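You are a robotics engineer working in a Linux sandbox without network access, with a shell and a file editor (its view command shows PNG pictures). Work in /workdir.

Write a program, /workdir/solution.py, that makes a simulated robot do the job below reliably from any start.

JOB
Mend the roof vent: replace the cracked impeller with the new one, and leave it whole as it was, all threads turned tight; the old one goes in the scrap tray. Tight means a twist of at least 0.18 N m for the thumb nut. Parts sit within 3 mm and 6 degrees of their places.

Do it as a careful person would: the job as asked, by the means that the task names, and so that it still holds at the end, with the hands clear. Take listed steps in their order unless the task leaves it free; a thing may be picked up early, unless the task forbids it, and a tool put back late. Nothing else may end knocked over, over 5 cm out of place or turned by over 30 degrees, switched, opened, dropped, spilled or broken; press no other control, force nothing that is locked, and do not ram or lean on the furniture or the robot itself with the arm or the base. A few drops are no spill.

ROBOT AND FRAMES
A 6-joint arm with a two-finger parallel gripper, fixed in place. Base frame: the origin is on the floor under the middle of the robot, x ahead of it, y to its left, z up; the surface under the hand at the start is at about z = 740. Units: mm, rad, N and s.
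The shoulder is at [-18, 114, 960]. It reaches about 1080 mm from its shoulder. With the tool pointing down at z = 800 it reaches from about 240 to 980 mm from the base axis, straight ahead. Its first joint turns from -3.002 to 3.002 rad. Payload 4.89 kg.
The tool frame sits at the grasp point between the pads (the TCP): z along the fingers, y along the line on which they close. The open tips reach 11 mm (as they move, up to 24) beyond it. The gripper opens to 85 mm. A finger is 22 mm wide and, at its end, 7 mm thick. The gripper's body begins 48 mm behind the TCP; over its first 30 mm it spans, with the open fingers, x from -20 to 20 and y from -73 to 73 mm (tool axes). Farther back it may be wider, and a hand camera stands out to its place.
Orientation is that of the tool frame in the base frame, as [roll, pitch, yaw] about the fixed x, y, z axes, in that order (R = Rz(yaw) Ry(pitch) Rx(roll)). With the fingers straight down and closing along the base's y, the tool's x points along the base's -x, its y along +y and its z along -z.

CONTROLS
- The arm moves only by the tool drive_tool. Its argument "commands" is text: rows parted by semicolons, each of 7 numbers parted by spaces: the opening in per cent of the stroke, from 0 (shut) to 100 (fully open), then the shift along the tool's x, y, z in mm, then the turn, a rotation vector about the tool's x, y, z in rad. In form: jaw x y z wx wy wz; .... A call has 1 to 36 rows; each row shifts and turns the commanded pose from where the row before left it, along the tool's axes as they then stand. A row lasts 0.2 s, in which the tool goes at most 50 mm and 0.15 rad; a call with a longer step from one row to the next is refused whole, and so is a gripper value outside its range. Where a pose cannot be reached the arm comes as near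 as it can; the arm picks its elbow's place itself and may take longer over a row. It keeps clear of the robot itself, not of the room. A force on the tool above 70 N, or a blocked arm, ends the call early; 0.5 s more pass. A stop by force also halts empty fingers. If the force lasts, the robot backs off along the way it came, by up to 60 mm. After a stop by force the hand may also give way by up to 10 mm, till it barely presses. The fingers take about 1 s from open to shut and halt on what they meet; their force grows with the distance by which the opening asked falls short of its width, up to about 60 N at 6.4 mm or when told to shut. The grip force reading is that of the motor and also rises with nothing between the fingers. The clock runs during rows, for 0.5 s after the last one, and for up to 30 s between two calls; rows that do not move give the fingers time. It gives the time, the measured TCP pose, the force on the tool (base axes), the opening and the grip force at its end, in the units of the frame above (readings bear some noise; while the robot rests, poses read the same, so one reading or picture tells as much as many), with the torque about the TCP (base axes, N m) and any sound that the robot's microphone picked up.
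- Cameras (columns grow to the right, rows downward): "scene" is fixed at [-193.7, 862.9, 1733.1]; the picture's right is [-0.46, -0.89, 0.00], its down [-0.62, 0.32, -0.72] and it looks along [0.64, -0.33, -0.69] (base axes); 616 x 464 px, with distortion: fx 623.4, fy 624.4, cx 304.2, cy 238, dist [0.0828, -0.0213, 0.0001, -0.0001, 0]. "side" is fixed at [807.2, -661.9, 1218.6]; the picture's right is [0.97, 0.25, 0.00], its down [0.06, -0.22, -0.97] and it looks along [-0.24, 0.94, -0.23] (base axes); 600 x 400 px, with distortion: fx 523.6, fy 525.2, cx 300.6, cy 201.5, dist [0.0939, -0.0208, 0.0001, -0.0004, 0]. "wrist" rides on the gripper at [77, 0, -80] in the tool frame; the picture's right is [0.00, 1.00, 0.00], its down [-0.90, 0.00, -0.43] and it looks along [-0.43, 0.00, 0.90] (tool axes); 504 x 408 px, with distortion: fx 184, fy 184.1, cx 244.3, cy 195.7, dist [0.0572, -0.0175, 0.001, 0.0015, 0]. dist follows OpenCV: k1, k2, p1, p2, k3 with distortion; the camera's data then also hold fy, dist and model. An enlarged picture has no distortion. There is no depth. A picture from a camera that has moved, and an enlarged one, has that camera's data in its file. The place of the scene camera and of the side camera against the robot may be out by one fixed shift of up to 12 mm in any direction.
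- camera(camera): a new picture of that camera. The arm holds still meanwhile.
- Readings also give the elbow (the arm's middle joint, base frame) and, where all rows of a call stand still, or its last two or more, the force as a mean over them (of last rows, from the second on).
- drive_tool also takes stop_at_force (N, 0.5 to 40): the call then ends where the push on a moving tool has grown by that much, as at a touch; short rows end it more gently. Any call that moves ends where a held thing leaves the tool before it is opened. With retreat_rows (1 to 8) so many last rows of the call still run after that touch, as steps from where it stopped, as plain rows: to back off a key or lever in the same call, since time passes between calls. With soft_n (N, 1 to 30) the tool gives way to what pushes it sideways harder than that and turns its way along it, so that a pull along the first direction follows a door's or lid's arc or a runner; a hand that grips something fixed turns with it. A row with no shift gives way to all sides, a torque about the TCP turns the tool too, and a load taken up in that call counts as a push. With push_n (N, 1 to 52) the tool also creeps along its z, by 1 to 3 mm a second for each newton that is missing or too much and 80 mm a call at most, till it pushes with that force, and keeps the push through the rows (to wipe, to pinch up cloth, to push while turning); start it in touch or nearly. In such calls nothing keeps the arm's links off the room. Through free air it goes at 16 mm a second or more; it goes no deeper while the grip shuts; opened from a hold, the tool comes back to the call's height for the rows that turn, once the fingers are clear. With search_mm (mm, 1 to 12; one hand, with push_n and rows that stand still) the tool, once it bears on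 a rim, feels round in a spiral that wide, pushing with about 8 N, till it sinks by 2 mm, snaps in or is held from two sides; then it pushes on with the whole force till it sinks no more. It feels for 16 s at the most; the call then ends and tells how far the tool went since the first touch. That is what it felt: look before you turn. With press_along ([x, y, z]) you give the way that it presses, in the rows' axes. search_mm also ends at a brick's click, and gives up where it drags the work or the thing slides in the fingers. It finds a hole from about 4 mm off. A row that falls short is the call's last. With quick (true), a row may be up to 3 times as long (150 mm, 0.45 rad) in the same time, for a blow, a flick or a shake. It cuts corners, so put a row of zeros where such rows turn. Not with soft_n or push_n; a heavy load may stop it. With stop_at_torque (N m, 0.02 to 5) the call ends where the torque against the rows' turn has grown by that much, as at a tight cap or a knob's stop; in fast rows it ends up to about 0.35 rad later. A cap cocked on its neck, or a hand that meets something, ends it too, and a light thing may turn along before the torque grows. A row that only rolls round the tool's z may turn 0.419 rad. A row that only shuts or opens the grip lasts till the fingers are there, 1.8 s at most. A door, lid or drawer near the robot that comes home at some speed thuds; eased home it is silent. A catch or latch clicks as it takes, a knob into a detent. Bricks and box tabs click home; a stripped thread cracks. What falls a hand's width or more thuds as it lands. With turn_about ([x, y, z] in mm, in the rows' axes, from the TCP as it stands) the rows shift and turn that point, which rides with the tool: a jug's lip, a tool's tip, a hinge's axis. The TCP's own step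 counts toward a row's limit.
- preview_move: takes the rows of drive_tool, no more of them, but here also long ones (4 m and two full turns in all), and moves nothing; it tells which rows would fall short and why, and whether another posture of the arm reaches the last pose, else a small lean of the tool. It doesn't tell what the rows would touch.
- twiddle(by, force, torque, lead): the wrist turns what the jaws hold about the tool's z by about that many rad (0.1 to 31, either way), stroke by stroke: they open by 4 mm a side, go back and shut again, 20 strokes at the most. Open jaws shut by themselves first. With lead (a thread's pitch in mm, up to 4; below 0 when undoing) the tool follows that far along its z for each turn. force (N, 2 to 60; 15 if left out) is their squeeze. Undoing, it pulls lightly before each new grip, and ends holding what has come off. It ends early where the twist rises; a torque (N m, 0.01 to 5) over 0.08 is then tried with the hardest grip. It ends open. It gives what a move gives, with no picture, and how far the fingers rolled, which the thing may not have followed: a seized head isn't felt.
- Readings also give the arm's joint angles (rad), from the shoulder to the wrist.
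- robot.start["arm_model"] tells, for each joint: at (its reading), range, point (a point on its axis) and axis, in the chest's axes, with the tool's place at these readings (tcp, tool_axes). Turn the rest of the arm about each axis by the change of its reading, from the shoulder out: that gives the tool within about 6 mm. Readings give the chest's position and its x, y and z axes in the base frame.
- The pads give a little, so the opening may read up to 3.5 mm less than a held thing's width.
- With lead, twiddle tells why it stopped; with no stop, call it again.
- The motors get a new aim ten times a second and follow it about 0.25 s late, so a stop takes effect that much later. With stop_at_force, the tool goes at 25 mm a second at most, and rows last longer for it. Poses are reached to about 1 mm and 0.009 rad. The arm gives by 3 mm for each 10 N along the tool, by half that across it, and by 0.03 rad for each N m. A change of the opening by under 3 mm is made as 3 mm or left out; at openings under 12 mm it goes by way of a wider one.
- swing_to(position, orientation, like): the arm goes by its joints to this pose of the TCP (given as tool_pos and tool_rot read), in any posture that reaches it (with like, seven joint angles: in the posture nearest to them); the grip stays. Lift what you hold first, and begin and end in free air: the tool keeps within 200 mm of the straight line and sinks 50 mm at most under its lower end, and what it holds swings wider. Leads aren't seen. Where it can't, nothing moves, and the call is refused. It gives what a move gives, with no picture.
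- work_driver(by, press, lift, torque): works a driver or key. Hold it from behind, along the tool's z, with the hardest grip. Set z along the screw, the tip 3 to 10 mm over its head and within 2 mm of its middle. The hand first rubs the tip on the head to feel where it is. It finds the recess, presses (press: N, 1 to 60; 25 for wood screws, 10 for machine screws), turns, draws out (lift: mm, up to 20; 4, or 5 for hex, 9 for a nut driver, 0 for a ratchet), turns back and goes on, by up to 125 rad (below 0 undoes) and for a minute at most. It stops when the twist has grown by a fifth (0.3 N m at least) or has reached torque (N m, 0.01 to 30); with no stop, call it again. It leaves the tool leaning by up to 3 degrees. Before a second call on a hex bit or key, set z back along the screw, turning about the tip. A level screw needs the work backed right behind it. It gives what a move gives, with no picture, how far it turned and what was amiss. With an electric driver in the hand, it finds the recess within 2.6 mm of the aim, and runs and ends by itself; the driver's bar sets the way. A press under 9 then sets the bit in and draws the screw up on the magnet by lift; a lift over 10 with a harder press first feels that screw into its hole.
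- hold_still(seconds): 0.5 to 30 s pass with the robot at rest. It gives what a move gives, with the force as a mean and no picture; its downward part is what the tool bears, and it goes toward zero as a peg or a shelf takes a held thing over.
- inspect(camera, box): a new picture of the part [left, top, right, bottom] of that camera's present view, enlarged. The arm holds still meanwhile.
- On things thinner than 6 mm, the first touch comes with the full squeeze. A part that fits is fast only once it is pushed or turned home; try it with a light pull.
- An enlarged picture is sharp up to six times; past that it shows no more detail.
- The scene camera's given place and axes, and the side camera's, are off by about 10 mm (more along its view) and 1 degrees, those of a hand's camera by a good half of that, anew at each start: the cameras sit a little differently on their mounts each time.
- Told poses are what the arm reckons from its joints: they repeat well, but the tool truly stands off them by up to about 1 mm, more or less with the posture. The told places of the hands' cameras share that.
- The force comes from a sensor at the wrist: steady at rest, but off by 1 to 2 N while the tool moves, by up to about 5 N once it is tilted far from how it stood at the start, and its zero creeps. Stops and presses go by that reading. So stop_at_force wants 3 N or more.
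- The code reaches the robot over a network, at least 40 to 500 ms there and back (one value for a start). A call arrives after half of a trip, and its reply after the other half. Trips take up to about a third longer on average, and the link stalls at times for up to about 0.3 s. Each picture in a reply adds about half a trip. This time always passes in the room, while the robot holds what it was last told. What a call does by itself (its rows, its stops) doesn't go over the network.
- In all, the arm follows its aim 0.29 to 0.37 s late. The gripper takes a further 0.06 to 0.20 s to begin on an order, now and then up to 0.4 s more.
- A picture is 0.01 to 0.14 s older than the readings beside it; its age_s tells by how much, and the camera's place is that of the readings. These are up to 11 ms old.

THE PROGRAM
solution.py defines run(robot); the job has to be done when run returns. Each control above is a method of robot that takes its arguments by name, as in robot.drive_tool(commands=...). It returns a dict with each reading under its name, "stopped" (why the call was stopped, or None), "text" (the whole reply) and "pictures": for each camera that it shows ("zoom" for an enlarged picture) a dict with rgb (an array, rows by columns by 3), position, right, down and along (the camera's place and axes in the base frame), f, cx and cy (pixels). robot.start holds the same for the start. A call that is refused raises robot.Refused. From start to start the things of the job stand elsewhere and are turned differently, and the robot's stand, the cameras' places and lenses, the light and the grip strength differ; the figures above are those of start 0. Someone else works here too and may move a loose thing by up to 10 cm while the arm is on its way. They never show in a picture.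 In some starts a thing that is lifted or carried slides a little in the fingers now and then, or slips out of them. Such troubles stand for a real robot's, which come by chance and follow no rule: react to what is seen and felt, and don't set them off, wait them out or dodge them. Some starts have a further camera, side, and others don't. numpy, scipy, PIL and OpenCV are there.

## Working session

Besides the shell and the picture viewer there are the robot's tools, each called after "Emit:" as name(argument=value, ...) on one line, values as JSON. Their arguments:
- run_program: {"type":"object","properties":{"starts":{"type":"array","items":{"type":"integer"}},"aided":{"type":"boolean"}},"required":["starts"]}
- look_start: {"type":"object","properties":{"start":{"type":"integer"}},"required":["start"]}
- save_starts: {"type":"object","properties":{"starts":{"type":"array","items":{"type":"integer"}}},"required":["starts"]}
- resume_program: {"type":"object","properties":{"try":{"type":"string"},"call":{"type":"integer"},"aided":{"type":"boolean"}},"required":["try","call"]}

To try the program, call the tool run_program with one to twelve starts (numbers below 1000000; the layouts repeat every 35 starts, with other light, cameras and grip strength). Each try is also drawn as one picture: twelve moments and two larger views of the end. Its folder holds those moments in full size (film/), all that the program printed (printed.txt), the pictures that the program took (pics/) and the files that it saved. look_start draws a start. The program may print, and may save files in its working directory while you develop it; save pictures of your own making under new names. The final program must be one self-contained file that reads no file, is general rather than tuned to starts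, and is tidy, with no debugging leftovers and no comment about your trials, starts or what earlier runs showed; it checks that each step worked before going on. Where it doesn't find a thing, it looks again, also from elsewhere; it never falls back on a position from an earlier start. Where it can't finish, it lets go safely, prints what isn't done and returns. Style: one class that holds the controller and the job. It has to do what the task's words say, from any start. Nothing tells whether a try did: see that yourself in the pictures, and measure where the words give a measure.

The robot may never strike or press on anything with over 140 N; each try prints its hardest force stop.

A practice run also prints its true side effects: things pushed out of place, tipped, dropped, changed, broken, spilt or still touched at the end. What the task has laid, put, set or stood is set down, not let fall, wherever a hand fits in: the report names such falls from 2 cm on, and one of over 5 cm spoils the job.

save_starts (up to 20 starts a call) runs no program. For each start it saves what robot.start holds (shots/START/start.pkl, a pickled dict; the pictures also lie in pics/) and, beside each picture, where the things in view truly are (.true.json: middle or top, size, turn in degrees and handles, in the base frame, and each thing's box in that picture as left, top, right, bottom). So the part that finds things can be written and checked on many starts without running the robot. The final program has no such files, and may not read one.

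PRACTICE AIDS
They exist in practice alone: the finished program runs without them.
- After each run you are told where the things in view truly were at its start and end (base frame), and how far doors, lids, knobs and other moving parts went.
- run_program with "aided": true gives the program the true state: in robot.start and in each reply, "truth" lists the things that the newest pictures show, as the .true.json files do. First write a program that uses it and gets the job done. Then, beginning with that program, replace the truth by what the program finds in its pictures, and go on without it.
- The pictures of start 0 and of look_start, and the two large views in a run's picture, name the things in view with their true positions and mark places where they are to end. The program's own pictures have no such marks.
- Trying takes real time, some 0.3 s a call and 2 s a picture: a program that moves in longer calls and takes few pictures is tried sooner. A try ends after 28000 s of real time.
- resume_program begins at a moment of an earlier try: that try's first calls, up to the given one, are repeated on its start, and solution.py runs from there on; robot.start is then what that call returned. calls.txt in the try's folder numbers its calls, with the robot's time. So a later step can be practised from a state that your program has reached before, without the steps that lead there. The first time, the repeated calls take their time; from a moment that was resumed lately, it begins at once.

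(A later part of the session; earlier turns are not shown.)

```bash
cd /workdir; ls dev runs | head -100; cat dev/build.sh; sed -n 1,400p dev/main.py
```

```text
dev:
a.png
base.py
build.sh
debug.py
e1.py
e10.py
e11.py
e12.py
e13.py
e14.py
e2.py
e3.py
e4.py
e5.py
e6.py
e7.py
e8.py
e9.py
ed.py
ev.py
fitlib.py
m_scene_0.png
m_scene_18.png
m_scene_27.png
m_scene_9.png
m_wrist_0.png
m_wrist_18.png
m_wrist_27.png
m_wrist_9.png
main.py
main_v1.py
main_v2.py
main_v3.py
main_v4.py
main_v5.py
mm.py
mont.py
off.py
t1.py
t10.py
t11.py
t12.py
t13.py
t2.py
t3.py
t4.py
t5.py
t6.py
t7.py
t8.py
t9.py
vc.py
vm.py

runs:
003_start1
004_start1
005_start1
006_start1
007_start1
008_start1
009_start1
010_start1
011_start1
012_start1
012_start17
012_start2
012_start28
012_start4
012_start6
013_start1
014_start0
015_start1
015_start2
015_start3
015_start4
016_start0
016_start1
017_start4
018_start4
019_start4
020_start10
020_start11
020_start12
020_start13
020_start4
020_start5
020_start6
020_start7
020_start8
020_start9
021_start14
021_start15
021_start16
021_start17
021_start18
021_start19
021_start20
021_start21
cd /workdir; python3 - "$1" <<'EOP'
import sys,ast
s=open('dev/main.py').read()+open('dev/debug.py').read().replace('#OPTS',sys.argv[1]); ast.parse(s); open('solution.py','w').write(s)
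EOP
"""Mend the roof vent: cowl off, nut off, impellers swapped, nut tight, cowl snapped on.

Lengths are in mm, angles in rad, poses are 4 x 4 matrices in the base frame. A part's own
frame sits in the middle of its top face, with z up along its axis.
"""
from collections import namedtuple
from functools import partial
from itertools import chain, product
from types import SimpleNamespace

import cv2
import numpy as np
from numpy.linalg import inv, norm
from scipy.optimize import least_squares
from scipy.spatial.transform import Rotation

# radius and height: the whole part. waist: its width where it is gripped. gape: the opening with
# which the fingers come down. bite: how far their tips reach down it. play: how far waist and bite
# may be off. rings: its circular edges as (radius, height, the half that shows). skirt: what
# stands out below. hues: its colour in degrees, or None for dull. offset: how far from its axis it
# is gripped.
Part = namedtuple("Part", "name radius height waist gape bite play rings skirt hues offset",
                  defaults=[0])
BORE = ((5.3, 0, "all"), (4.3, -1.1, "far"))
BORED_TOP = BORE + ((13, 0, "all"), (14, -1.1, "near"))
KNOB = ((13.1, 0, "all"), (14.9, -2.2, "far"), (14.9, -21.4, "near"))
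RED, ORANGE, BRASS, GLARING_BRASS = (-20, 9), (9, 30), (31, 65), (50, 65)
COWL = Part("cowl", 74, 85, 30, 46, 19, 3.5, KNOB, "rim", None)
OLD = Part("cracked impeller", 47, 38, 28, 44, 16, 3.5, BORED_TOP, "blades", None)
NEW = Part("new impeller", 47, 38, 28, 44, 16, 3.5, BORED_TOP, "blades", ORANGE)
NUT = Part("thumb nut", 14, 13, 28, 44, 11, 3.5, BORED_TOP + ((14, -12.5, "near"),), None, BRASS)
# The nut as it may lie after a fall. Its underside has no chamfer. On its edge or sunk in the
# housing, its frame sits in its middle, with y along the line on which the fingers are to close.
UPTURNED_NUT = NUT._replace(rings=BORE + ((13.85, 0, "all"), (14, -12, "near")))
EDGEWISE_NUT = NUT._replace(waist=13, gape=25, bite=-4, play=6, rings=())
SUNKEN_NUT = NUT._replace(waist=20, gape=36, bite=3, play=11, rings=())
# The cowl on its head stands on its knob or leans on knob and hat, with its foot ring on top. It
# is taken by that ring's wall, and then clasped between ring and hat to be turned over.
FOOT_RING = ((57, 0, "all"), (61, 0, "all"), (57, -13, "far"), (61, -12, "near"))
UPTURNED_COWL = COWL._replace(waist=4, bite=11, skirt=None, offset=59,
                              rings=FOOT_RING + ((74, -45.7, "all"),))
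CLASPED_COWL = COWL._replace(waist=55, gape=76, play=8, rings=())
COWL_RIM, COWL_LEAN = -36.4, 0.53
BLADE_GAP = 2 * np.pi / 5
BLADE_ROOT, BLADE_TIP, BLADE_LEVEL, BLADE_TWIST = (14, 8.7), (46, 16.8), -28.3, 0.394

# Heights over the bench: the top of each part in its place, and the vent's own features.
SEAT = {COWL: 133, NUT: 87, OLD: 74, NEW: 74}
SPINDLE_TIP, THREAD_START, HOUSING_TOP = 84, 81.3, 60
HOUSING_RADIUS, HOUSING_BORE, BLADE_FOOT = 66, 52, 39
TRAY_SIDE, TRAY_RIM, TRAY_FLOOR = 140, 30, 4
PLACARD_GAP, PLACARD_SLOPE = 105, 0.3  # it stands behind the vent and leans away
PITCH = 1.25
TIGHT = 0.32  # N m
PUSH_LIMIT = 52  # N

STROKE = 85
SWING = 2.7  # the wrist's roll to either side of its middle
MIN_STRETCH, MAX_STRETCH = 220, 808  # from shoulder to wrist, short of the elbow's ends
TOOL_DOWN = np.diag([-1.0, 1.0, -1.0, 1.0])
UP = np.array([0.0, 0.0, 1.0])
HEADROOM, ROOM = 13, 12  # the gaps wanted under a load and beside the hand
LOOKOUT = 200  # the TCP's height over the bench for a look from above
CELL = 4
COMPASS = np.arange(32) * np.pi / 16
ATTEMPTS = 9


def pose_of(position=(0, 0, 0), turn=(0, 0, 0)):
    """The pose with this position and rotation vector."""
    pose = np.eye(4)
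    pose[:3, :3] = Rotation.from_rotvec(turn).as_matrix()
    pose[:3, 3] = position
    return pose


def raised(pose, height):
    return pose_of(height * UP) @ pose


def apply(pose, points):
    return points @ pose[:3, :3].T + pose[:3, 3]


def wrap(angle, period=2 * np.pi):
    return (angle + period / 2) % period - period / 2


def tilt_and_yaw(pose):
    """Splits a rotation into a yaw and the level rotation vector that tilts it afterwards."""
    axis = np.cross(UP, pose[:3, 2])
    tilt = axis * np.arctan2(norm(axis), pose[2, 2]) / max(norm(axis), 1e-9)
    level = pose_of(turn=-tilt) @ pose
    return tilt, np.arctan2(level[1, 0], level[0, 0])


def tilt_of(pose):
    return norm(tilt_and_yaw(pose)[0])


def yaw_of(pose):
    return tilt_and_yaw(pose)[1]


def tip_reach(width):
    """How far the fingertips stand beyond the TCP at this opening."""
    return np.interp(width, (0, 28, 40, 60, 85), (24, 23.5, 22.3, 19, 11))


def hand_points(opening):
    """Points through the fingers, the gap between them, the gripper's body and its camera."""
    half = opening / 2
    sections = ((11, half + 7, 23), (10, half + 14, 16), (11, half + 14, -2), (14, half + 30, -19),
                (20, half + 42, -45), (20, 72, -72), (42, 45, -85), (45, 45, -160), (65, 65, -240))
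    return np.array([(x * wide, y * long, z) for wide, long, z in sections
                     for x in np.linspace(-1, 1, 5) for y in np.linspace(-1, 1, 11)]
                    + [(x, y, -58) for x in (60, 80, 100) for y in (-20, 0, 20)])


def arc(radius, height, angles):
    """Points and tangents of a level circle."""
    cos, sin, zero = np.cos(angles), np.sin(angles), np.zeros_like(angles)
    return np.c_[radius * cos, radius * sin, height + zero], np.c_[-sin, cos, zero]


def on_its_head(lean):
    """The upturned cowl's pose, tipped toward x about the edge of its knob."""
    return pose_of(turn=(0, lean, 0)) @ pose_of((-14, 0, COWL.height))


def line(start, end, count):
    """Points and tangents of a straight edge, short of its corners."""
    start, span = np.asarray(start, float), np.subtract(end, start)
    shares = np.linspace(0.2, 0.8, count)[:, None]
    return start + shares * span, np.tile(span / norm(span), (count, 1))


def project(view, points):
    seen = apply(inv(view.pose), points)
    flat = seen[..., :2] / np.maximum(seen[..., 2:], 1)
    square = np.minimum((flat ** 2).sum(-1, keepdims=True), 4)
    return flat * (1 + view.dist[0] * square + view.dist[1] * square ** 2) * view.f + view.centre


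def sample(image, pixels):
    """The image at a two-dimensional array of pixels."""
    return cv2.remap(image, pixels.astype(np.float32), None, cv2.INTER_LINEAR)


def extents(pixels):
    """How far the pixels reach in each direction of the compass."""
    return (pixels @ np.array([np.cos(COMPASS), np.sin(COMPASS)])).max(0)


def ring_mean(image, inner, outer):
    """The mean of a top view between these distances from each of its points."""
    offsets = CELL * np.arange(-(outer // CELL), outer // CELL + 1)
    distance = np.hypot(*np.meshgrid(offsets, offsets))
    ring = (distance >= inner) & (distance < outer)
    return cv2.filter2D(image.astype(np.float32), -1, ring / ring.sum())


def has_hue(rgb, hues, saturation=0.33):
    hsv = cv2.cvtColor(rgb.astype(np.float32) / 255, cv2.COLOR_RGB2HSV)
    hue = wrap(hsv[..., 0], 360)
    return (hue > hues[0]) & (hue <= hues[1]) & (hsv[..., 1] > saturation) & (hsv[..., 2] > 0.12)


def is_brass(rgb):
    return has_hue(rgb, BRASS, 0.5) | has_hue(rgb, GLARING_BRASS, 0.15) & (rgb.max(2) > 235)


class VentRepair:
    """The arm's controller, its eyes and the job. A step that fails raises RuntimeError."""

    def __init__(self, robot):
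        self.robot = robot
        self.troubles = RuntimeError, robot.Refused
        self.read(robot.start)
        self.aim = self.tool.copy()  # the commanded pose
        self.opening = 100.0
        self.arm_axis = np.add(robot.start["chest position"], robot.start["arm_model"]["point"][0])
        self.mount = np.eye(4)  # the wrist camera's true pose in its told one
        self.lenses = {name: self.view_of(name, picture)
                       for name, picture in robot.start["pictures"].items()}
        self.told_mount = inv(self.tool) @ self.lenses["wrist"].told
        self.bench = 740.0
        self.vent = None  # the spindle's axis, at the height of the bench
        self.tray = None
        self.where = {}  # each part's last known pose
        self.shape = {part: part for part in SEAT}  # each part as it lies
        self.held = None
        self.grip = None  # the held part's pose in the tool frame
        self.floor = None  # map of the free bench
        self.blade_yaw = None
        self.placed = set()  # parts that the hand has put in their final places
        self.fallen = set()  # parts whose pose is only a guess
        self.snags = []  # where the fingertips have met something
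        self.idle_twist = self.twist

    # ---- Arm ----

    def read(self, reply):
        self.reply = reply
        self.tool = pose_of(reply["tool_pos"],
                            Rotation.from_euler("xyz", reply["tool_rot"]).as_rotvec())
        self.width = reply["width"]
        self.thrust = reply["wrist_force"][2]
        self.twist = reply["torque"][2]

    def follow(self, path, **guard):
        """Runs through the poses, one a row. Returns whether it was stopped on the way."""
        for first in range(0, len(path), 36):
            poses = [self.aim] + path[first:first + 36]
            rows = []
            for before, after in zip(poses, poses[1:]):
                step = inv(before) @ after
                row = [self.opening, *step[:3, 3], *Rotation.from_matrix(step[:3, :3]).as_rotvec()]
                rows.append(" ".join(f"{value:.5f}" for value in row))
            self.read(self.robot.drive_tool(commands="; ".join(rows), **guard))
            self.aim = poses[-1].copy()
            stopped = self.reply["stopped"] or ""
            if "row's line" in stopped:
                way = np.linspace(poses[0][:3, 3], poses[-1][:3, 3], 500)
                self.aim[:3, 3] = way[norm(way - self.tool[:3, 3], axis=1).argmin()]
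            elif stopped or "out of reach" in self.reply["text"]:
                self.aim = self.tool.copy()
            if self.held and self.width < self.shape[self.held].waist / 4:
                part, self.held = self.held, None
                self.where[part] = self.landing(part, self.tool @ self.grip)
                self.fallen.add(part)
                raise RuntimeError(f"the {part.name} slipped out of the fingers")
            if stopped:
                return True
        return False

    def rest(self):
        self.follow([self.aim] * 3)

    def jaws(self, width):
        self.opening = 100 * width / STROKE
        self.follow([self.aim])

    def facing(self, position):
        """The heading of the arm's plane with the wrist over this position."""
        x, y = (position - self.arm_axis)[:2]
        return np.arctan2(y, x) - np.arcsin(134 / max(np.hypot(x, y), 200))

    def stretch(self, pose):
        """The distance from the shoulder to the first wrist joint at this tool pose."""
        wrist = pose[:3, 3] - 242 * pose[:3, 2]
        facing = self.facing(wrist)
        ahead = np.array([np.cos(facing), np.sin(facing), 0])
        lean = np.arctan2(pose[:3, 2] @ ahead, -pose[2, 2])
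        wrist -= self.arm_axis
        return np.hypot(wrist @ ahead - 100 * np.cos(lean), wrist[2] - 100 * np.sin(lean))

    def within_reach(self, pose):
        """The pose, leaning outward about the TCP as far as it takes to reach it."""
        facing = self.facing(pose[:3, 3])
        for lean in np.arange(0, 0.8, 0.02):
            leaning = pose_of(turn=lean * np.array([np.sin(facing), -np.cos(facing), 0])) @ pose
            leaning[:3, 3] = pose[:3, 3]
            if self.stretch(leaning) <= MAX_STRETCH:
                return leaning
        raise RuntimeError("a place is out of reach")

    def pointing_down(self, position, roll=0.0, lean=0.0):
        """The tool at this position, its camera toward the robot unless it is rolled."""
        heading = self.facing(position) + roll
        return pose_of(position, heading * UP) @ pose_of(turn=(0, -lean, 0)) @ TOOL_DOWN

    def roll_of(self, pose):
        return wrap(yaw_of(pose @ TOOL_DOWN) - self.facing(pose[:3, 3]))

    def leg(self, start, end):
        """Poses from start to end, eased in and out, with the wrist inside its range."""
        ends = np.array([[*pose[:3, 3], *tilt_and_yaw(pose @ TOOL_DOWN)[0],
                          self.facing(pose[:3, 3]) + self.roll_of(pose)] for pose in (start, end)])
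        span = ends[1] - ends[0]
        rows = max(norm(span[:3]) / 36, (norm(span[3:6]) + abs(span[6])) / 0.11)
        shares = np.linspace(0, 1, int(rows) + 2)[1:]
        shares -= 0.3 * np.sin(2 * np.pi * shares) / (2 * np.pi)
        return [pose_of(state[:3], state[3:6]) @ pose_of(turn=state[6] * UP) @ TOOL_DOWN
                for state in ends[0] + shares[:, None] * span]

    def move(self, *stations):
        """Goes through free air by way of the stations and comes to rest at the last."""
        path = [self.aim]
        for station in stations:
            path += self.leg(path[-1], station) + [station]
        goal, path = path[-1], path[1:]
        for tolerance in (1.4, 1.4, 3):
            if self.follow(path + [goal]) and (self.held or "left" not in self.reply["stopped"]):
                raise RuntimeError("the arm was stopped: " + self.reply["stopped"])
            miss = inv(goal) @ self.tool
            turn = Rotation.from_matrix(miss[:3, :3]).as_rotvec()
            if norm(miss[:3, 3]) < tolerance and norm(turn) < 0.01 * tolerance:
                self.aim = goal @ pose_of(0.2 * miss[:3, 3], 0.2 * turn)
                return
            if norm(self.reply["wrist_force"]) > 10:
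                raise RuntimeError("the hand met something on its way")
            self.rest()
            self.aim = self.tool.copy()
            path = self.leg(self.aim, goal) + [goal]
        raise RuntimeError("the arm did not get to its goal")

    def travel_height(self):
        """The TCP's height at which the hand and its load pass over everything."""
        tops = [pose[2, 3] + self.shape[part].offset * norm(pose[2, :2])
                for part, pose in self.where.items() if part != self.held]
        top = max(tops + [self.bench + (SPINDLE_TIP if self.where else SEAT[COWL])])
        hang = self.tool[2, 3] - self.underside() if self.held else tip_reach(0)
        return top + hang + HEADROOM

    def travel(self, goal):
        """Goes up, across and down to the goal; straight there if it lies above or below."""
        stations = []
        if norm(goal[:2, 3] - self.aim[:2, 3]) > (5 if self.held else 20):
            height = self.travel_height()
            stations = [raised(pose, height - pose[2, 3]) for pose in (self.aim, goal)
                        if pose[2, 3] < height - 1]
        self.move(*map(self.within_reach, stations + [goal]))

    def feel(self, shift, step=1.5):
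        """Shifts the hand slowly until it touches something. Returns whether it did."""
        shares = np.linspace(0, 1, int(norm(shift) / step) + 2)[1:]
        return self.follow([pose_of(share * shift) @ self.aim for share in shares], stop_at_force=4)

    def nudge(self, height):
        """Aims higher or lower, whatever the hand bears on, and reads the force at rest."""
        shares = np.linspace(0, 1, int(abs(height) / 2) + 2)[1:]
        self.follow([raised(self.aim, share * height) for share in (*shares, 1, 1)])

    def spin(self, angle, step, pitch=0.0, axis=None, **guard):
        """Turns the hand anticlockwise, seen from above, about its own axis or the one given."""
        axis = self.aim @ TOOL_DOWN if axis is None else axis
        offset = inv(axis) @ self.aim
        angles = np.linspace(0, angle, int(abs(angle) / step) + 2)[1:]
        return self.follow([axis @ pose_of(pitch * a / (2 * np.pi) * UP, a * UP) @ offset
                            for a in angles], **guard)

    # ---- Pictures ----

    def view_of(self, camera, picture):
        told = np.eye(4)
        told[:3] = np.array([picture[key] for key in ("right", "down", "along", "position")]).T
        return SimpleNamespace(
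            camera=camera, rgb=np.ascontiguousarray(picture["rgb"]), told=told,
            pose=told @ self.mount if camera == "wrist" else told,
            f=np.array([picture["f"], picture.get("fy", picture["f"])]),
            centre=np.array([picture["cx"], picture["cy"]]), dist=picture.get("dist", (0, 0)))

    def look(self, camera="wrist"):
        return self.view_of(camera, self.robot.camera(camera=camera)["pictures"][camera])

    def zoom(self, camera, point, radius):
        """An enlarged view of the ball with this radius about the point, with its edges."""
        lens = self.lenses[camera]
        if camera == "wrist":
            lens.pose = self.tool @ self.told_mount @ self.mount
        size = np.array(lens.rgb.shape[1::-1])
        depth = max(apply(inv(lens.pose), point)[2], radius)
        half = size / 2 * np.clip(2 * lens.f[1] * radius / depth / size[1], 1 / 7, 1)
        middle = np.clip(project(lens, point), half, size - half)
        box = [int(round(value)) for value in (*(middle - half), *(middle + half))]
        view = self.view_of(camera, self.robot.inspect(camera=camera, box=box)["pictures"]["zoom"])
        return self.with_edges(view)

    @staticmethod
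    def with_edges(view):
        """Adds the colour structure tensor, as (xx, yy, xy), and the level of its noise."""
        smooth = cv2.GaussianBlur(16 * np.sqrt(view.rgb.astype(np.float32)), (0, 0), 1.2)
        dx, dy = (cv2.Sobel(smooth, cv2.CV_32F, *order) / 8 for order in ((1, 0), (0, 1)))
        view.tensor = np.dstack([(dx * dx).sum(2), (dy * dy).sum(2), (dx * dy).sum(2)])
        view.noise = 2.5 * np.median(view.tensor[..., :2].sum(2)) + 0.2
        xx, yy, xy = cv2.split(view.tensor)
        field = np.dstack([xx - yy, 2 * xy]) / (xx + yy + 4 * view.noise)[..., None]
        view.field = cv2.GaussianBlur(field.astype(np.float32), (0, 0), 2)
        return view

    def in_sight(self, view, points):
        """Which of the points are in the picture and not behind the gripper."""
        pixels = project(view, points)
        shown = ((pixels > 3) & (pixels < np.array(view.rgb.shape[1::-1]) - 4)).all(-1)
        if view.camera != "wrist":
            return shown
        eye = apply(inv(self.tool), view.pose[:3, 3])
        rays = apply(inv(self.tool), points) - eye
        for plane in (13, 0, -13):
            share = (plane - eye[0]) / np.minimum(rays[..., 0], -1e-6)
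            aside = abs(eye[1] + share * rays[..., 1]) - self.width / 2
            behind = tip_reach(self.width) + 2 - eye[2] - share * rays[..., 2]
            shown &= ~((share < 1) & (behind > 0) & ((aside > -0.7) | (behind > 50))
                       & (aside < 16 + 1.3 * behind))
        return shown

    def top_view(self, view, centre, height, reach):
        """Grid points on a level square, their colours in the view, and which of them show."""
        steps = np.arange(-reach, reach + 1, CELL, dtype=float)
```

```bash
cd /workdir; sed -n 400,900p dev/main.py
```

```text
        steps = np.arange(-reach, reach + 1, CELL, dtype=float)
        points = np.dstack([*np.meshgrid(centre[0] + steps, centre[1] + steps),
                            np.full((len(steps),) * 2, height)])
        return points, sample(view.rgb, project(view, points)), self.in_sight(view, points)

    # ---- Fitting a part's edges to a picture ----

    @staticmethod
    def core_edges(part, eye):
        """Points and tangents of the edges of the gripped cylinder, seen from the eye."""
        toward, distance = np.arctan2(eye[1], eye[0]), np.hypot(eye[0], eye[1])
        edges = []
        for radius, height, half in part.rings:
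            near = np.arccos(min(radius / distance, 1))
            span = {"all": (0, 6.15), "near": (-0.9 * near, 0.9 * near),
                    "far": (near, 2 * np.pi - near)}[half]
            if span[1] > span[0]:
                count = int((span[1] - span[0]) * np.sqrt(radius) * 2) + 2
                edges.append(arc(radius, height, toward + np.linspace(*span, count)))
        radius = part.waist / 2
        if distance > 2 * radius and not part.offset:
            flanks = toward + np.arccos(radius / distance) * np.array([-1, 1])
            edges += [line(top, top - part.bite * UP, 6) for top in arc(radius, -1, flanks)[0]]
        return edges

    @staticmethod
    def outer_edges(part, eye):
        """The same for the cowl's rim or an impeller's blades."""
        if not part.skirt:
            return []
        if part.skirt == "rim":
            return [arc(part.radius, COWL_RIM, np.arange(0, 6.28, 0.07))]
        corners = np.array([(r, side * w, 0) for (r, w), side in
                            ((BLADE_ROOT, -1), (BLADE_TIP, -1), (BLADE_TIP, 1), (BLADE_ROOT, 1))])
        edges = []
        for angle in np.arange(5) * BLADE_GAP:
            blade = pose_of(BLADE_LEVEL * UP, angle * UP) @ pose_of(turn=(BLADE_TWIST, 0, 0))
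            outline = apply(blade, corners)
            edges += [line(start, end, 8) for start, end in zip(outline, outline[1:])]
        points, tangents = map(np.vstack, zip(*edges))
        to_hub_top = (eye - points) * (-points[:, 2:] / (eye[2] - points[:, 2:]))
        shown = np.all([norm((points + share * to_hub_top)[:, :2], axis=1) > part.waist / 2 + 1
                        for share in (0.25, 0.5, 0.75, 1)], axis=0)
        return [(points[shown], tangents[shown])]

    def outline(self, view, part, pose, core=True, outer=True):
        """The visible edge points of a part at this pose, with their pixels and normals."""
        eye = apply(inv(pose), view.pose[:3, 3])
        edges = (self.core_edges(part, eye) if core else []) + (
            self.outer_edges(part, eye) if outer else [])
        points, tangents = map(np.vstack, zip(*edges))
        shown = self.in_sight(view, apply(pose, points))
        points, tangents = points[shown], tangents[shown]
        pixels = project(view, apply(pose, points))
        along = project(view, apply(pose, points + 0.1 * tangents)) - pixels
        normals = along[:, ::-1] * (1, -1) / (norm(along, axis=1, keepdims=True) + 1e-9)
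        return points, pixels, normals

    @staticmethod
    def snap(view, pixels, normals, window):
        """The way along each normal to the nearest clear edge; nan where there is none."""
        if not len(pixels):
            return np.zeros(0)
        offsets = np.arange(-window - 1, window + 1.1, 0.5)
        tensor = sample(view.tensor, pixels[:, None] + offsets[:, None] * normals[:, None])
        x, y = normals.T
        across = np.einsum("nkc,cn->nk", tensor, [x * x, y * y, 2 * x * y])
        left, middle, right = across[:, :-2], across[:, 1:-1], across[:, 2:]
        peak = ((middle > left) & (middle >= right) & (middle > view.noise)
                & (middle > 0.7 * tensor[:, 1:-1, :2].sum(2)))
        exact = offsets[1:-1] + 0.25 * (right - left) / np.maximum(2 * middle - left - right, 1e-9)
        merit = peak * middle / (middle + 4 * view.noise) / (1 + (offsets[1:-1] / window) ** 2)
        best = np.arange(len(pixels)), merit.argmax(1)
        return np.where(peak[best], exact[best], np.nan)

    def refine(self, view, part, pose, windows, outer):
        """Draws the pose onto the picture's edges. Returns it with its matches and quality."""
        free = np.array([1, 1, outer and part.skirt == "blades"])  # a round outline tells no yaw
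        for window in windows:
            points, pixels, normals = self.outline(view, part, pose, outer=outer)
            offsets = self.snap(view, pixels, normals, window)
            good = np.isfinite(offsets)
            if good.sum() < 30:
                return None
            points, normals = points[good], normals[good]
            pixels = pixels[good] + offsets[good, None] * normals

            def misfit(change):
                moved = apply(pose @ pose_of(change[:3], change[3:] * free), points)
                return np.r_[((project(view, moved) - pixels) * normals).sum(1),
                             change * (0.02, 0.02, 0.02, 2, 2, 2)]

            solution = least_squares(misfit, np.zeros(6), loss="cauchy", f_scale=window / 3,
                                     x_scale="jac", max_nfev=12)
            pose = pose @ pose_of(solution.x[:3], solution.x[3:] * free)
        tolerance = max(1.4, 0.3 * view.f[0] / norm(pose[:3, 3] - view.pose[:3, 3]))
        quality = (abs(solution.fun[:-6]) < tolerance).sum() / len(good)
        return SimpleNamespace(model=part, pose=pose, quality=quality, view=view,
                               points=points, pixels=pixels, normals=normals)

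    def placings(self, view, part, guess):
        """The likeliest poses of the part's core anywhere in the picture, near the guess's."""
        field = view.field[::2, ::2].copy()
        eye, found = view.pose[:3, 3], []
        for scale, *tilt in product((0.86, 0.93, 1, 1.07, 1.15), (-0.3, 0, 0.3), (-0.3, 0, 0.3)):
            pose = guess @ pose_of(turn=(*tilt, 0))
            pose[:3, 3] = eye + scale * (guess[:3, 3] - eye)
            _, pixels, normals = self.outline(view, part, pose, outer=False)
            if len(pixels) < 40:
                continue
            corner = pixels.min(0)
            cells = np.rint((pixels - corner) / 2).astype(int)
            stencil = np.zeros((*(cells.max(0)[::-1] + 1), 2), np.float32)
            x, y = normals.T
            np.add.at(stencil, (cells[:, 1], cells[:, 0]), np.c_[x * x - y * y, 2 * x * y])
            scores = cv2.matchTemplate(field, stencil, cv2.TM_CCORR) / len(pixels)
            depth = apply(inv(view.pose), pose[:3, 3])[2]
            for _ in range(3):
                _, score, _, best = cv2.minMaxLoc(scores)
                shift = view.pose[:3, :2] @ ((2 * np.array(best) - corner) * depth / view.f)
                if self.colour_suits(view, part, pose_of(shift) @ pose):
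                    found.append((score, pose_of(shift) @ pose))
                    break
                cv2.circle(scores, best, max(stencil.shape) // 2, 0, -1)
        return [pose for _, pose in sorted(found, key=lambda entry: -entry[0])[:5]]

    def headstands(self, view, guess):
        """The likeliest poses near the guess of the cowl on its head, level or leaning."""
        field, found = cv2.GaussianBlur(view.field, (0, 0), 2), []
        shifts = np.array([[(x, y, 0)] for x, y in product(range(-45, 46, 3), repeat=2)])
        for lean, heading in ((0, 0), *product([COWL_LEAN], COMPASS)):
            pose = pose_of(self.bench * UP, heading * UP) @ on_its_head(lean)
            pose[:2, 3] = guess[:2, 3]
            points, _, normals = self.outline(view, UPTURNED_COWL, pose)
            if len(points) > 100:
                x, y = normals.T
                edges = sample(field, project(view, apply(pose, points) + shifts))
                scores = (edges * np.c_[x * x - y * y, 2 * x * y]).mean((1, 2))
                found.append((scores.max(), pose_of(shifts[scores.argmax(), 0]) @ pose))
        return [pose for _, pose in sorted(found, key=lambda entry: -entry[0])[:3]]

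    def with_blades_placed(self, view, part, pose):
        """The pose, turned and tilted about the hub's top to where the blades' edges fit best."""
        def fitting(turned):
            _, pixels, normals = self.outline(view, part, turned, core=False)
            x, y = normals.T
            field = sample(view.field, pixels[None])[0] if len(pixels) else np.zeros((0, 2))
            return (field * np.c_[x * x - y * y, 2 * x * y]).sum()

        tilts = np.linspace(-0.16, 0.16, 5)
        yaws = np.linspace(-BLADE_GAP / 2, BLADE_GAP / 2, 18, endpoint=False)
        return max((pose @ pose_of(turn=(x, y, 0)) @ pose_of(turn=yaw * UP)
                    for x, y, yaw in product(tilts, tilts, yaws)), key=fitting)

    def colour_suits(self, view, part, pose):
        """Whether the part's core has its colour; the top may glare, the wall may mirror."""
        def colours(radius, height, spread):
            points = arc(radius, height, np.arctan2(y, x) + np.linspace(-spread, spread, 12))[0]
            return sample(view.rgb, project(view, apply(pose, points))[None])

        x, y, _ = apply(inv(pose), view.pose[:3, 3])
        top, wall = colours(9, 0, 3), colours(part.waist / 2, -5, 0.7)
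        vivid = has_hue(np.hstack([top, wall]), (RED[0], BRASS[1]), 0.5).mean()
        if not part.hues:
            return max(vivid, is_brass(top).mean()) <= 0.4
        glare = (has_hue(top, (RED[0], BRASS[1]), 0.2) & (top.max(2) > 215)).mean()
        top_suits = has_hue(top, part.hues, 0.1) | (top.min(2) > 225)
        return (max(vivid, glare) > 0.4
                and max(top_suits.mean(), has_hue(wall, part.hues).mean()) > 0.5)

    def match(self, view, part, guess):
        """The best fit of the part in an enlarged view, or None if it does not show."""
        if part == UPTURNED_COWL:
            poses, windows = self.headstands(view, guess), (12, 9, 5, 3, 2)
        else:
            poses, windows = self.placings(view, part, guess), (5, 3, 2)
        fits = []
        for pose in poses:
            fit = self.refine(view, part, pose, windows, outer=False)
            if fit and part.skirt:
                pose = fit.pose if part == COWL else self.with_blades_placed(view, part, fit.pose)
                fit = self.refine(view, part, pose, (9, 5, 3, 2), outer=True)
            if fit and self.colour_suits(view, part, fit.pose):
                fits.append(fit)
                if fit.quality > 0.8:
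                    break
        best = max(fits, key=lambda fit: fit.quality, default=None)
        return best if best and best.quality > 0.55 else None

    def close_up(self, part, guess, slack, camera="wrist"):
        """An enlarged view of all within the slack of the guessed pose, without moving."""
        return self.zoom(camera, apply(guess, -0.4 * part.height * UP), part.radius + slack)

    def sight(self, part, guess, slack):
        return self.recognise(self.close_up(part, guess, slack), part, guess)

    def recognise(self, view, part, guess):
        """The part's fit in the view; the nut's or the cowl's may be that of its underside."""
        fit = self.match(view, part, guess)
        if part == COWL and not fit and self.vent is not None:
            upturned = self.match(view, UPTURNED_COWL, guess)
            if upturned and self.off_axis(upturned.pose) > 100:
                return upturned
        if part == NUT:
            upturned = self.match(view, UPTURNED_NUT, guess)
            if upturned and (not fit or upturned.quality > fit.quality + 0.05):
                return upturned
        return fit

    # ---- Fitting the nut's silhouette, however it lies ----

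    @staticmethod
    def silhouette(view, guess):
        """The extents of the view's largest brass patch that may be the nut, or None."""
        brass = is_brass(cv2.blur(view.rgb, (3, 3))).astype(np.uint8)
        brass = cv2.morphologyEx(brass, cv2.MORPH_OPEN, np.ones((3, 3)))
        count, labels = cv2.connectedComponents(cv2.dilate(brass, np.ones((9, 9))))
        scale = view.f[0] / norm(guess[:3, 3] - view.pose[:3, 3])
        patches = [np.argwhere(labels * brass == label)[:, ::-1] for label in range(1, count)]
        for patch in sorted(patches, key=len, reverse=True):
            reach = extents(patch)
            if 12 < (reach + np.roll(reach, len(COMPASS) // 2)).max() / scale < 48:
                return reach
        return None

    @staticmethod
    def cylinder(outlines, guess):
        """The nut's middle and axis from (view, extents) pairs. Some of it may be hidden."""
        def misfit(values):
            points = apply(pose_of(values[:3], (*values[3:], 0)), rims)
            excess = np.concatenate([(extents(project(view, points)) - reach) / view.f[0]
                                     * norm(guess - view.pose[:3, 3]) for view, reach in outlines])
            return np.where(excess > 0, np.log1p(2 * abs(excess)) / 2, excess)

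        rims = np.vstack([arc(NUT.radius, side * NUT.height / 2, COMPASS)[0] for side in (-1, 1)])
        tilts = [(0.1, 0.1), *arc(1.3, 0, COMPASS[::4])[0][:, :2]]
        best = min((least_squares(misfit, (*guess, *tilt), loss="soft_l1", f_scale=0.5,
                                  x_scale=(1, 1, 1, 0.1, 0.1)) for tilt in tilts),
                   key=lambda solution: solution.cost)
        axis = pose_of(turn=(*best.x[3:], 0))[:3, 2]
        return best.x[:3], axis * np.copysign(1, axis[2]), np.median(abs(best.fun))

    # ---- Finding things ----

    def in_bounds(self, part, points):
        """Which points are in reach, near the vent and not behind it, where the placard stands."""
        distance = norm((points - self.arm_axis)[..., :2], axis=-1)
        in_reach = (distance > 280) & (distance < 1050)
        if self.vent is None:
            return in_reach
        offsets = apply(inv(self.vent_frame()), points)
        near = norm(offsets[..., :2], axis=-1) < 356 + part.radius
        return in_reach & near & (offsets[..., 0] < 130)

    def vent_frame(self):
        """The vent's place, with x pointing away from the arm."""
        x, y = (self.vent - self.arm_axis)[:2]
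        return pose_of(self.vent, np.arctan2(y, x) * UP)

    def blobs(self, view, part):
        """Poses at which the view's colours suggest the part, the likeliest first."""
        centre, reach, height = (self.arm_axis, 1100, SEAT[COWL]) if self.vent is None else (
            self.vent, 500, part.height)
        height += self.bench
        points, rgb, shown = self.top_view(view, centre, height - min(0.4 * part.height, 9), reach)
        grey = rgb.mean(2) + 5
        if part.hues:
            mask = has_hue(rgb, part.hues)
        elif part == COWL:  # as pale as the bench, but warmer
            red, green, _ = cv2.split(cv2.GaussianBlur(rgb.astype(np.float32), (0, 0), 1) + 5)
            usual = shown & (norm((points - centre)[..., :2], axis=2) < 0.55 * reach)
            mask = ((red / green > 1.03 * np.median((red / green)[usual]))
                    & (grey > 0.7 * np.median(grey[usual])))
        else:
            mask = (grey < 0.8 * ring_mean(grey, 70, 120)) & ~has_hue(rgb, (-180, 180))
        score = (ring_mean(mask & shown, 0, 0.9 * part.radius)
                 - ring_mean(mask & shown, 1.4 * part.radius, 2.5 * part.radius))
        if part == COWL:
            hat = self.top_view(view, centre, height + COWL_RIM + 4, reach)[1].mean(2) + 5
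            bright = ring_mean(hat, 46, 66)
            spread = np.sqrt(abs(ring_mean(hat ** 2, 46, 66) - bright ** 2))
            knob = (bright - ring_mean(np.where(shown, grey, 255), 0, 11) - 2 * spread) / bright
            score = np.maximum(knob, score) if COWL in self.fallen else knob
        score, guesses = cv2.GaussianBlur(score * shown * self.in_bounds(part, points), (0, 0), 1), []
        while len(guesses) < 4 and score.max() > 0.15:
            cell = cv2.minMaxLoc(score)[3]
            guesses.append(pose_of((*points[cell[::-1]][:2], height)))
            cv2.circle(score, cell, (part.radius + 20) // CELL, 0, -1)
        return guesses

    def lookouts(self):
        """Yields views of the work place: the fixed camera's and the hand's from many sides."""
        if self.vent is None:
            yield self.look("scene")
            start = self.facing(self.tool[:3, 3])
            places = [self.arm_axis * (1, 1, 0) + (600 * np.cos(a), 600 * np.sin(a), 0)
                      for a in start + np.array([0.2, 0.7, -0.3, 1.2, -0.8])]
            stations = [(place + (self.bench + 320) * UP, 0) for place in places]
        else:
            stations = [(apply(self.vent_frame(), np.array([ahead, left, LOOKOUT])), roll)
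                        for ahead, left, roll in ((-90, 0, 0), (0, 130, 0), (0, -130, 0),
                                                  (-10, 0, SWING), (-220, 150, 0), (-220, -150, 0))]
        for position, roll in stations:
            self.travel(self.pointing_down(position, roll))
            yield self.look()
        yield self.look("scene")

    def search(self, part):
        """Yields rough poses of the part, looking from one place after another."""
        for view in self.lookouts():
            guesses = self.blobs(view, part)
            if part in self.where:
                guesses.append(pose_of(self.vent + SEAT[part] * UP))
                guesses.sort(key=lambda guess: norm(guess[:2, 3] - self.where[part][:2, 3]))
            for guess in guesses:
                close_up = self.close_up(part, guess, 25, view.camera)
                fit = self.recognise(close_up, part, guess)
                if fit and self.in_bounds(part, fit.pose[:3, 3]):
                    yield fit.pose
                elif part == NUT and self.silhouette(close_up, guess) is not None:
                    yield guess

    def plausible(self, part, pose):
        """Whether the part could lie there: on the bench, or on the vent if it is close to it."""
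        highest = SEAT[part] + 25 if self.off_axis(pose) < part.radius + 85 else part.height + 40
        return (self.in_bounds(part, pose[:3, 3]) and tilt_of(pose) < 0.8
                and part.height / 2 - 5 < pose[2, 3] - self.bench < highest)

    def scout(self, part, guess):
        """Checks a rough guess from high above and feels its way down to a closer look."""
        if not self.in_bounds(part, guess[:3, 3]):
            return None
        self.travel(self.pointing_down((*guess[:2, 3], self.bench + LOOKOUT)) @ pose_of((60, 0, 0)))
        view, pose = self.close_up(part, guess, 45), None
        fit = self.recognise(view, part, guess)
        if fit and self.plausible(part, fit.pose) and not (part == NUT and self.sunken(fit.pose)):
            self.shape[part] = fit.model
            pose = self.examine(part, fit.pose) if self.descend(part, fit.pose) else None
        if pose is None and part == NUT:
            pose = self.trace_nut(view, guess)
        return pose

    def descend(self, part, pose):
        """Feels its way down to hover over the part. Returns whether the way was free."""
        hover = self.hover(part, pose)
        self.travel(raised(hover, max(self.aim[2, 3] - hover[2, 3], 0)))
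        if self.feel(hover[:3, 3] - self.aim[:3, 3], 5):
            self.rise()
            return False
        return True

    def trace_nut(self, view, guess):
        """Measures the nut by its silhouettes, in this view and from three sides."""
        reach = self.silhouette(view, guess)
        if reach is None:
            return None
        right, down, left, up = reach[::len(COMPASS) // 4]
        pixel = np.array([right - left, down - up]) / 2
        eye, ray = view.pose[:3, 3], view.pose[:3, :3] @ (*(pixel - view.centre) / view.f, 1)
        guess = pose_of(eye + ray * (self.bench + HOUSING_TOP / 2 - eye[2]) / ray[2])
        ahead, aside, _ = apply(inv(self.vent_frame()), guess[:3, 3])
        station = apply(self.vent_frame(), np.array([min(ahead, PLACARD_GAP - 60), aside, 130]))
        outlines = [(view, reach)]
        for roll in (-2, 0, 2):
            self.travel(self.pointing_down(station, roll))
            view = self.close_up(NUT, guess, 45)
            outlines.append((view, self.silhouette(view, guess)))
        outlines = [outline for outline in outlines if outline[1] is not None]
        middle, axis, misfit = self.cylinder(outlines, guess[:3, 3])
        if len(outlines) < 3 or misfit > 1.2 or not self.plausible(NUT, pose_of(middle)):
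            return None
        if self.sunken(pose_of(middle)) and self.fitted() and middle[2] < self.bench + BLADE_FOOT:
            raise LookupError("the thumb nut lies under the blades")
        self.shape[NUT], pose = self.lying(middle, axis)
        self.jaws(self.shape[NUT].gape)
        if not self.descend(NUT, pose):
            return None
        exact = self.examine(NUT, pose) if self.shape[NUT].rings else None
        return pose if exact is None else exact

    def lying(self, middle, axis):
        """The shape and the pose by which to take the nut with this middle and axis."""
        if self.sunken(pose_of(middle)) and (axis[2] > 0.6 or not self.fitted()):
            x, y, z = middle - self.vent
            inward = min(np.hypot(x, y), 34)  # this leaves the fingers room by the wall
            return SUNKEN_NUT, pose_of(self.vent, np.arctan2(y, x) * UP) @ pose_of((inward, 0, z))
        if axis[2] > 0.75:
            tilt = np.cross(UP, axis) * np.arccos(axis[2]) / norm(axis[:2])
            return NUT, pose_of(middle + axis * NUT.height / 2, tilt)
        axis = axis * np.copysign(1, axis @ self.where[NUT][:3, 1])
        return EDGEWISE_NUT, (pose_of(middle, np.arctan2(-axis[0], axis[1]) * UP)
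                              @ pose_of(turn=(np.clip(axis[2], -0.44, 0.44), 0, 0)))

    def examine(self, part, guess):
        """Brings the hand over the guess and measures the part there. None if it isn't there."""
        for _ in range(3):
            self.travel(self.hover(part, guess))
            fit = self.sight(part, guess, 16)
            if not fit or not self.plausible(part, fit.pose):
                return None
            if part == NUT and self.off_axis(fit.pose) > 5 and fit.quality < 0.7:
                return None  # it may lie askew
            self.shape[part] = fit.model
            pose = self.supported(part, fit)
            shift, guess = norm(pose[:3, 3] - guess[:3, 3]), pose
            if shift < 10:
                return guess
        return None

    def supported(self, part, fit):
        """The fit's pose. The small nut's distance is taken from what it stands on."""
        if part != NUT or tilt_of(fit.pose) > 0.12:
            return fit.pose
        ray = fit.pose[:3, 3] - fit.view.pose[:3, 3]
        line_of_sight = fit.pose[:3, 3] + np.arange(-6, 6, 0.1)[:, None] * ray / norm(ray)
        for miss in (norm((line_of_sight - self.vent)[:, :2], axis=1),
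                     abs(line_of_sight[:, 2] - self.bench - part.height)):
            if miss.min() < 1.2:
                return pose_of(line_of_sight[miss.argmin()])
        return fit.pose

    def find(self, part):
        """Measures the part where it was last, or else searches; the hand ends over it."""
        self.jaws(part.gape)
        last, pose = self.where.get(part), None
        if last is not None and part not in self.fallen and self.shape[part].rings:
            pose = self.examine(part, last)
        guesses = chain([] if last is None else [last], self.search(part), self.search(part))
        while pose is None:
            self.shape[part], guess = part, next(guesses, None)
            if guess is None:
                raise LookupError(f"the {part.name} is nowhere to be seen")
            pose = self.scout(part, guess)
        if part == COWL:
            pose = pose @ pose_of(turn=(yaw_of(last) - yaw_of(pose)) * UP)
        self.where[part] = pose
        self.fallen.discard(part)
        return pose

    def spot_tray(self, view):
        """Notes the tray's pose on the bench if the view shows it. Returns whether it does."""
        red, shown = True, True
        for height in (0, TRAY_RIM):
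            points, rgb, visible = self.top_view(view, self.vent, self.bench + height, 440)
            if self.held and view.camera == "wrist":
                load = apply(self.tool @ self.grip, BLADE_LEVEL * UP) - view.pose[:3, 3]
                rays = points - view.pose[:3, 3]
                passing = norm(np.cross(rays, load), axis=2) / norm(rays, axis=2)
                visible &= passing > self.held.radius
            red, shown = red & has_hue(rgb, RED), shown & visible
        votes = (np.where(red, 1, -0.5) * shown).astype(np.float32)
        x, y = np.meshgrid(*[np.arange(-120, 121, CELL)] * 2)
        found = []
        for yaw in np.arange(0, np.pi / 2, 0.05):
            edge = np.maximum(abs(x * np.cos(yaw) + y * np.sin(yaw)),
                              abs(y * np.cos(yaw) - x * np.sin(yaw))) - TRAY_SIDE / 2
            stencil = (edge < 0) * 1.0 - ((edge > 0) & (edge < 14))
            _, score, _, cell = cv2.minMaxLoc(cv2.filter2D(votes, -1, stencil))
            found.append((score / (edge < 0).sum(), cell[::-1], yaw))
        score, cell, yaw = max(found)
        if score > 0.3:
            self.tray = pose_of((*points[cell][:2], self.bench), yaw * UP)
        return score > 0.3

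    def find_tray(self):
        if not self.spot_tray(self.look()) and not any(map(self.spot_tray, self.lookouts())):
            raise RuntimeError("the scrap tray is nowhere to be seen")

    def stand_back(self):
        self.travel(self.pointing_down(apply(self.vent_frame(), np.array([-150, 0, 280]))))

    def survey(self):
        """Maps how much bare bench there is about each point near the vent."""
        self.stand_back()
        view = self.look()
        self.spot_tray(view)
        points, rgb, shown = self.top_view(view, self.vent, self.bench, 480)
        tone = cv2.GaussianBlur(np.log(rgb.astype(np.float32) + 10), (0, 0), 1.3)
        plain = shown & (np.hypot(*np.gradient(tone, axis=(0, 1))).max(2) < 0.022)
        _, labels = cv2.connectedComponents(plain.astype(np.uint8), connectivity=4)
        near = plain & (norm(points - self.vent, axis=2) < 280)
        bare = labels == np.bincount(labels[near], minlength=2)[1:].argmax() + 1
        self.floor = points, CELL * cv2.distanceTransform(bare.astype(np.uint8), cv2.DIST_L2, 5)

    def clear_spots(self, part):
        """The points of the bench with room for the part and the hand, those by the vent first."""
        points, room = self.floor
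        distance = norm((points - self.arm_axis)[..., :2], axis=2)
        handy = (distance > 380) & (distance < 860) & self.in_bounds(part, points)
        free = handy & (room >= part.radius + 12)
        if not free.any():
            raise RuntimeError(f"there is no room to put the {part.name} down")
        merit = np.minimum(room, part.radius + 45) - 0.05 * norm(points - self.vent, axis=2)
        return points[free][np.argsort(-merit[free])]

    def block_spot(self, spot, radius):
        points, room = self.floor
        self.floor = points, np.minimum(room, norm(points - spot, axis=2) - radius)

    # ---- Measuring the vent and the wrist camera ----
```

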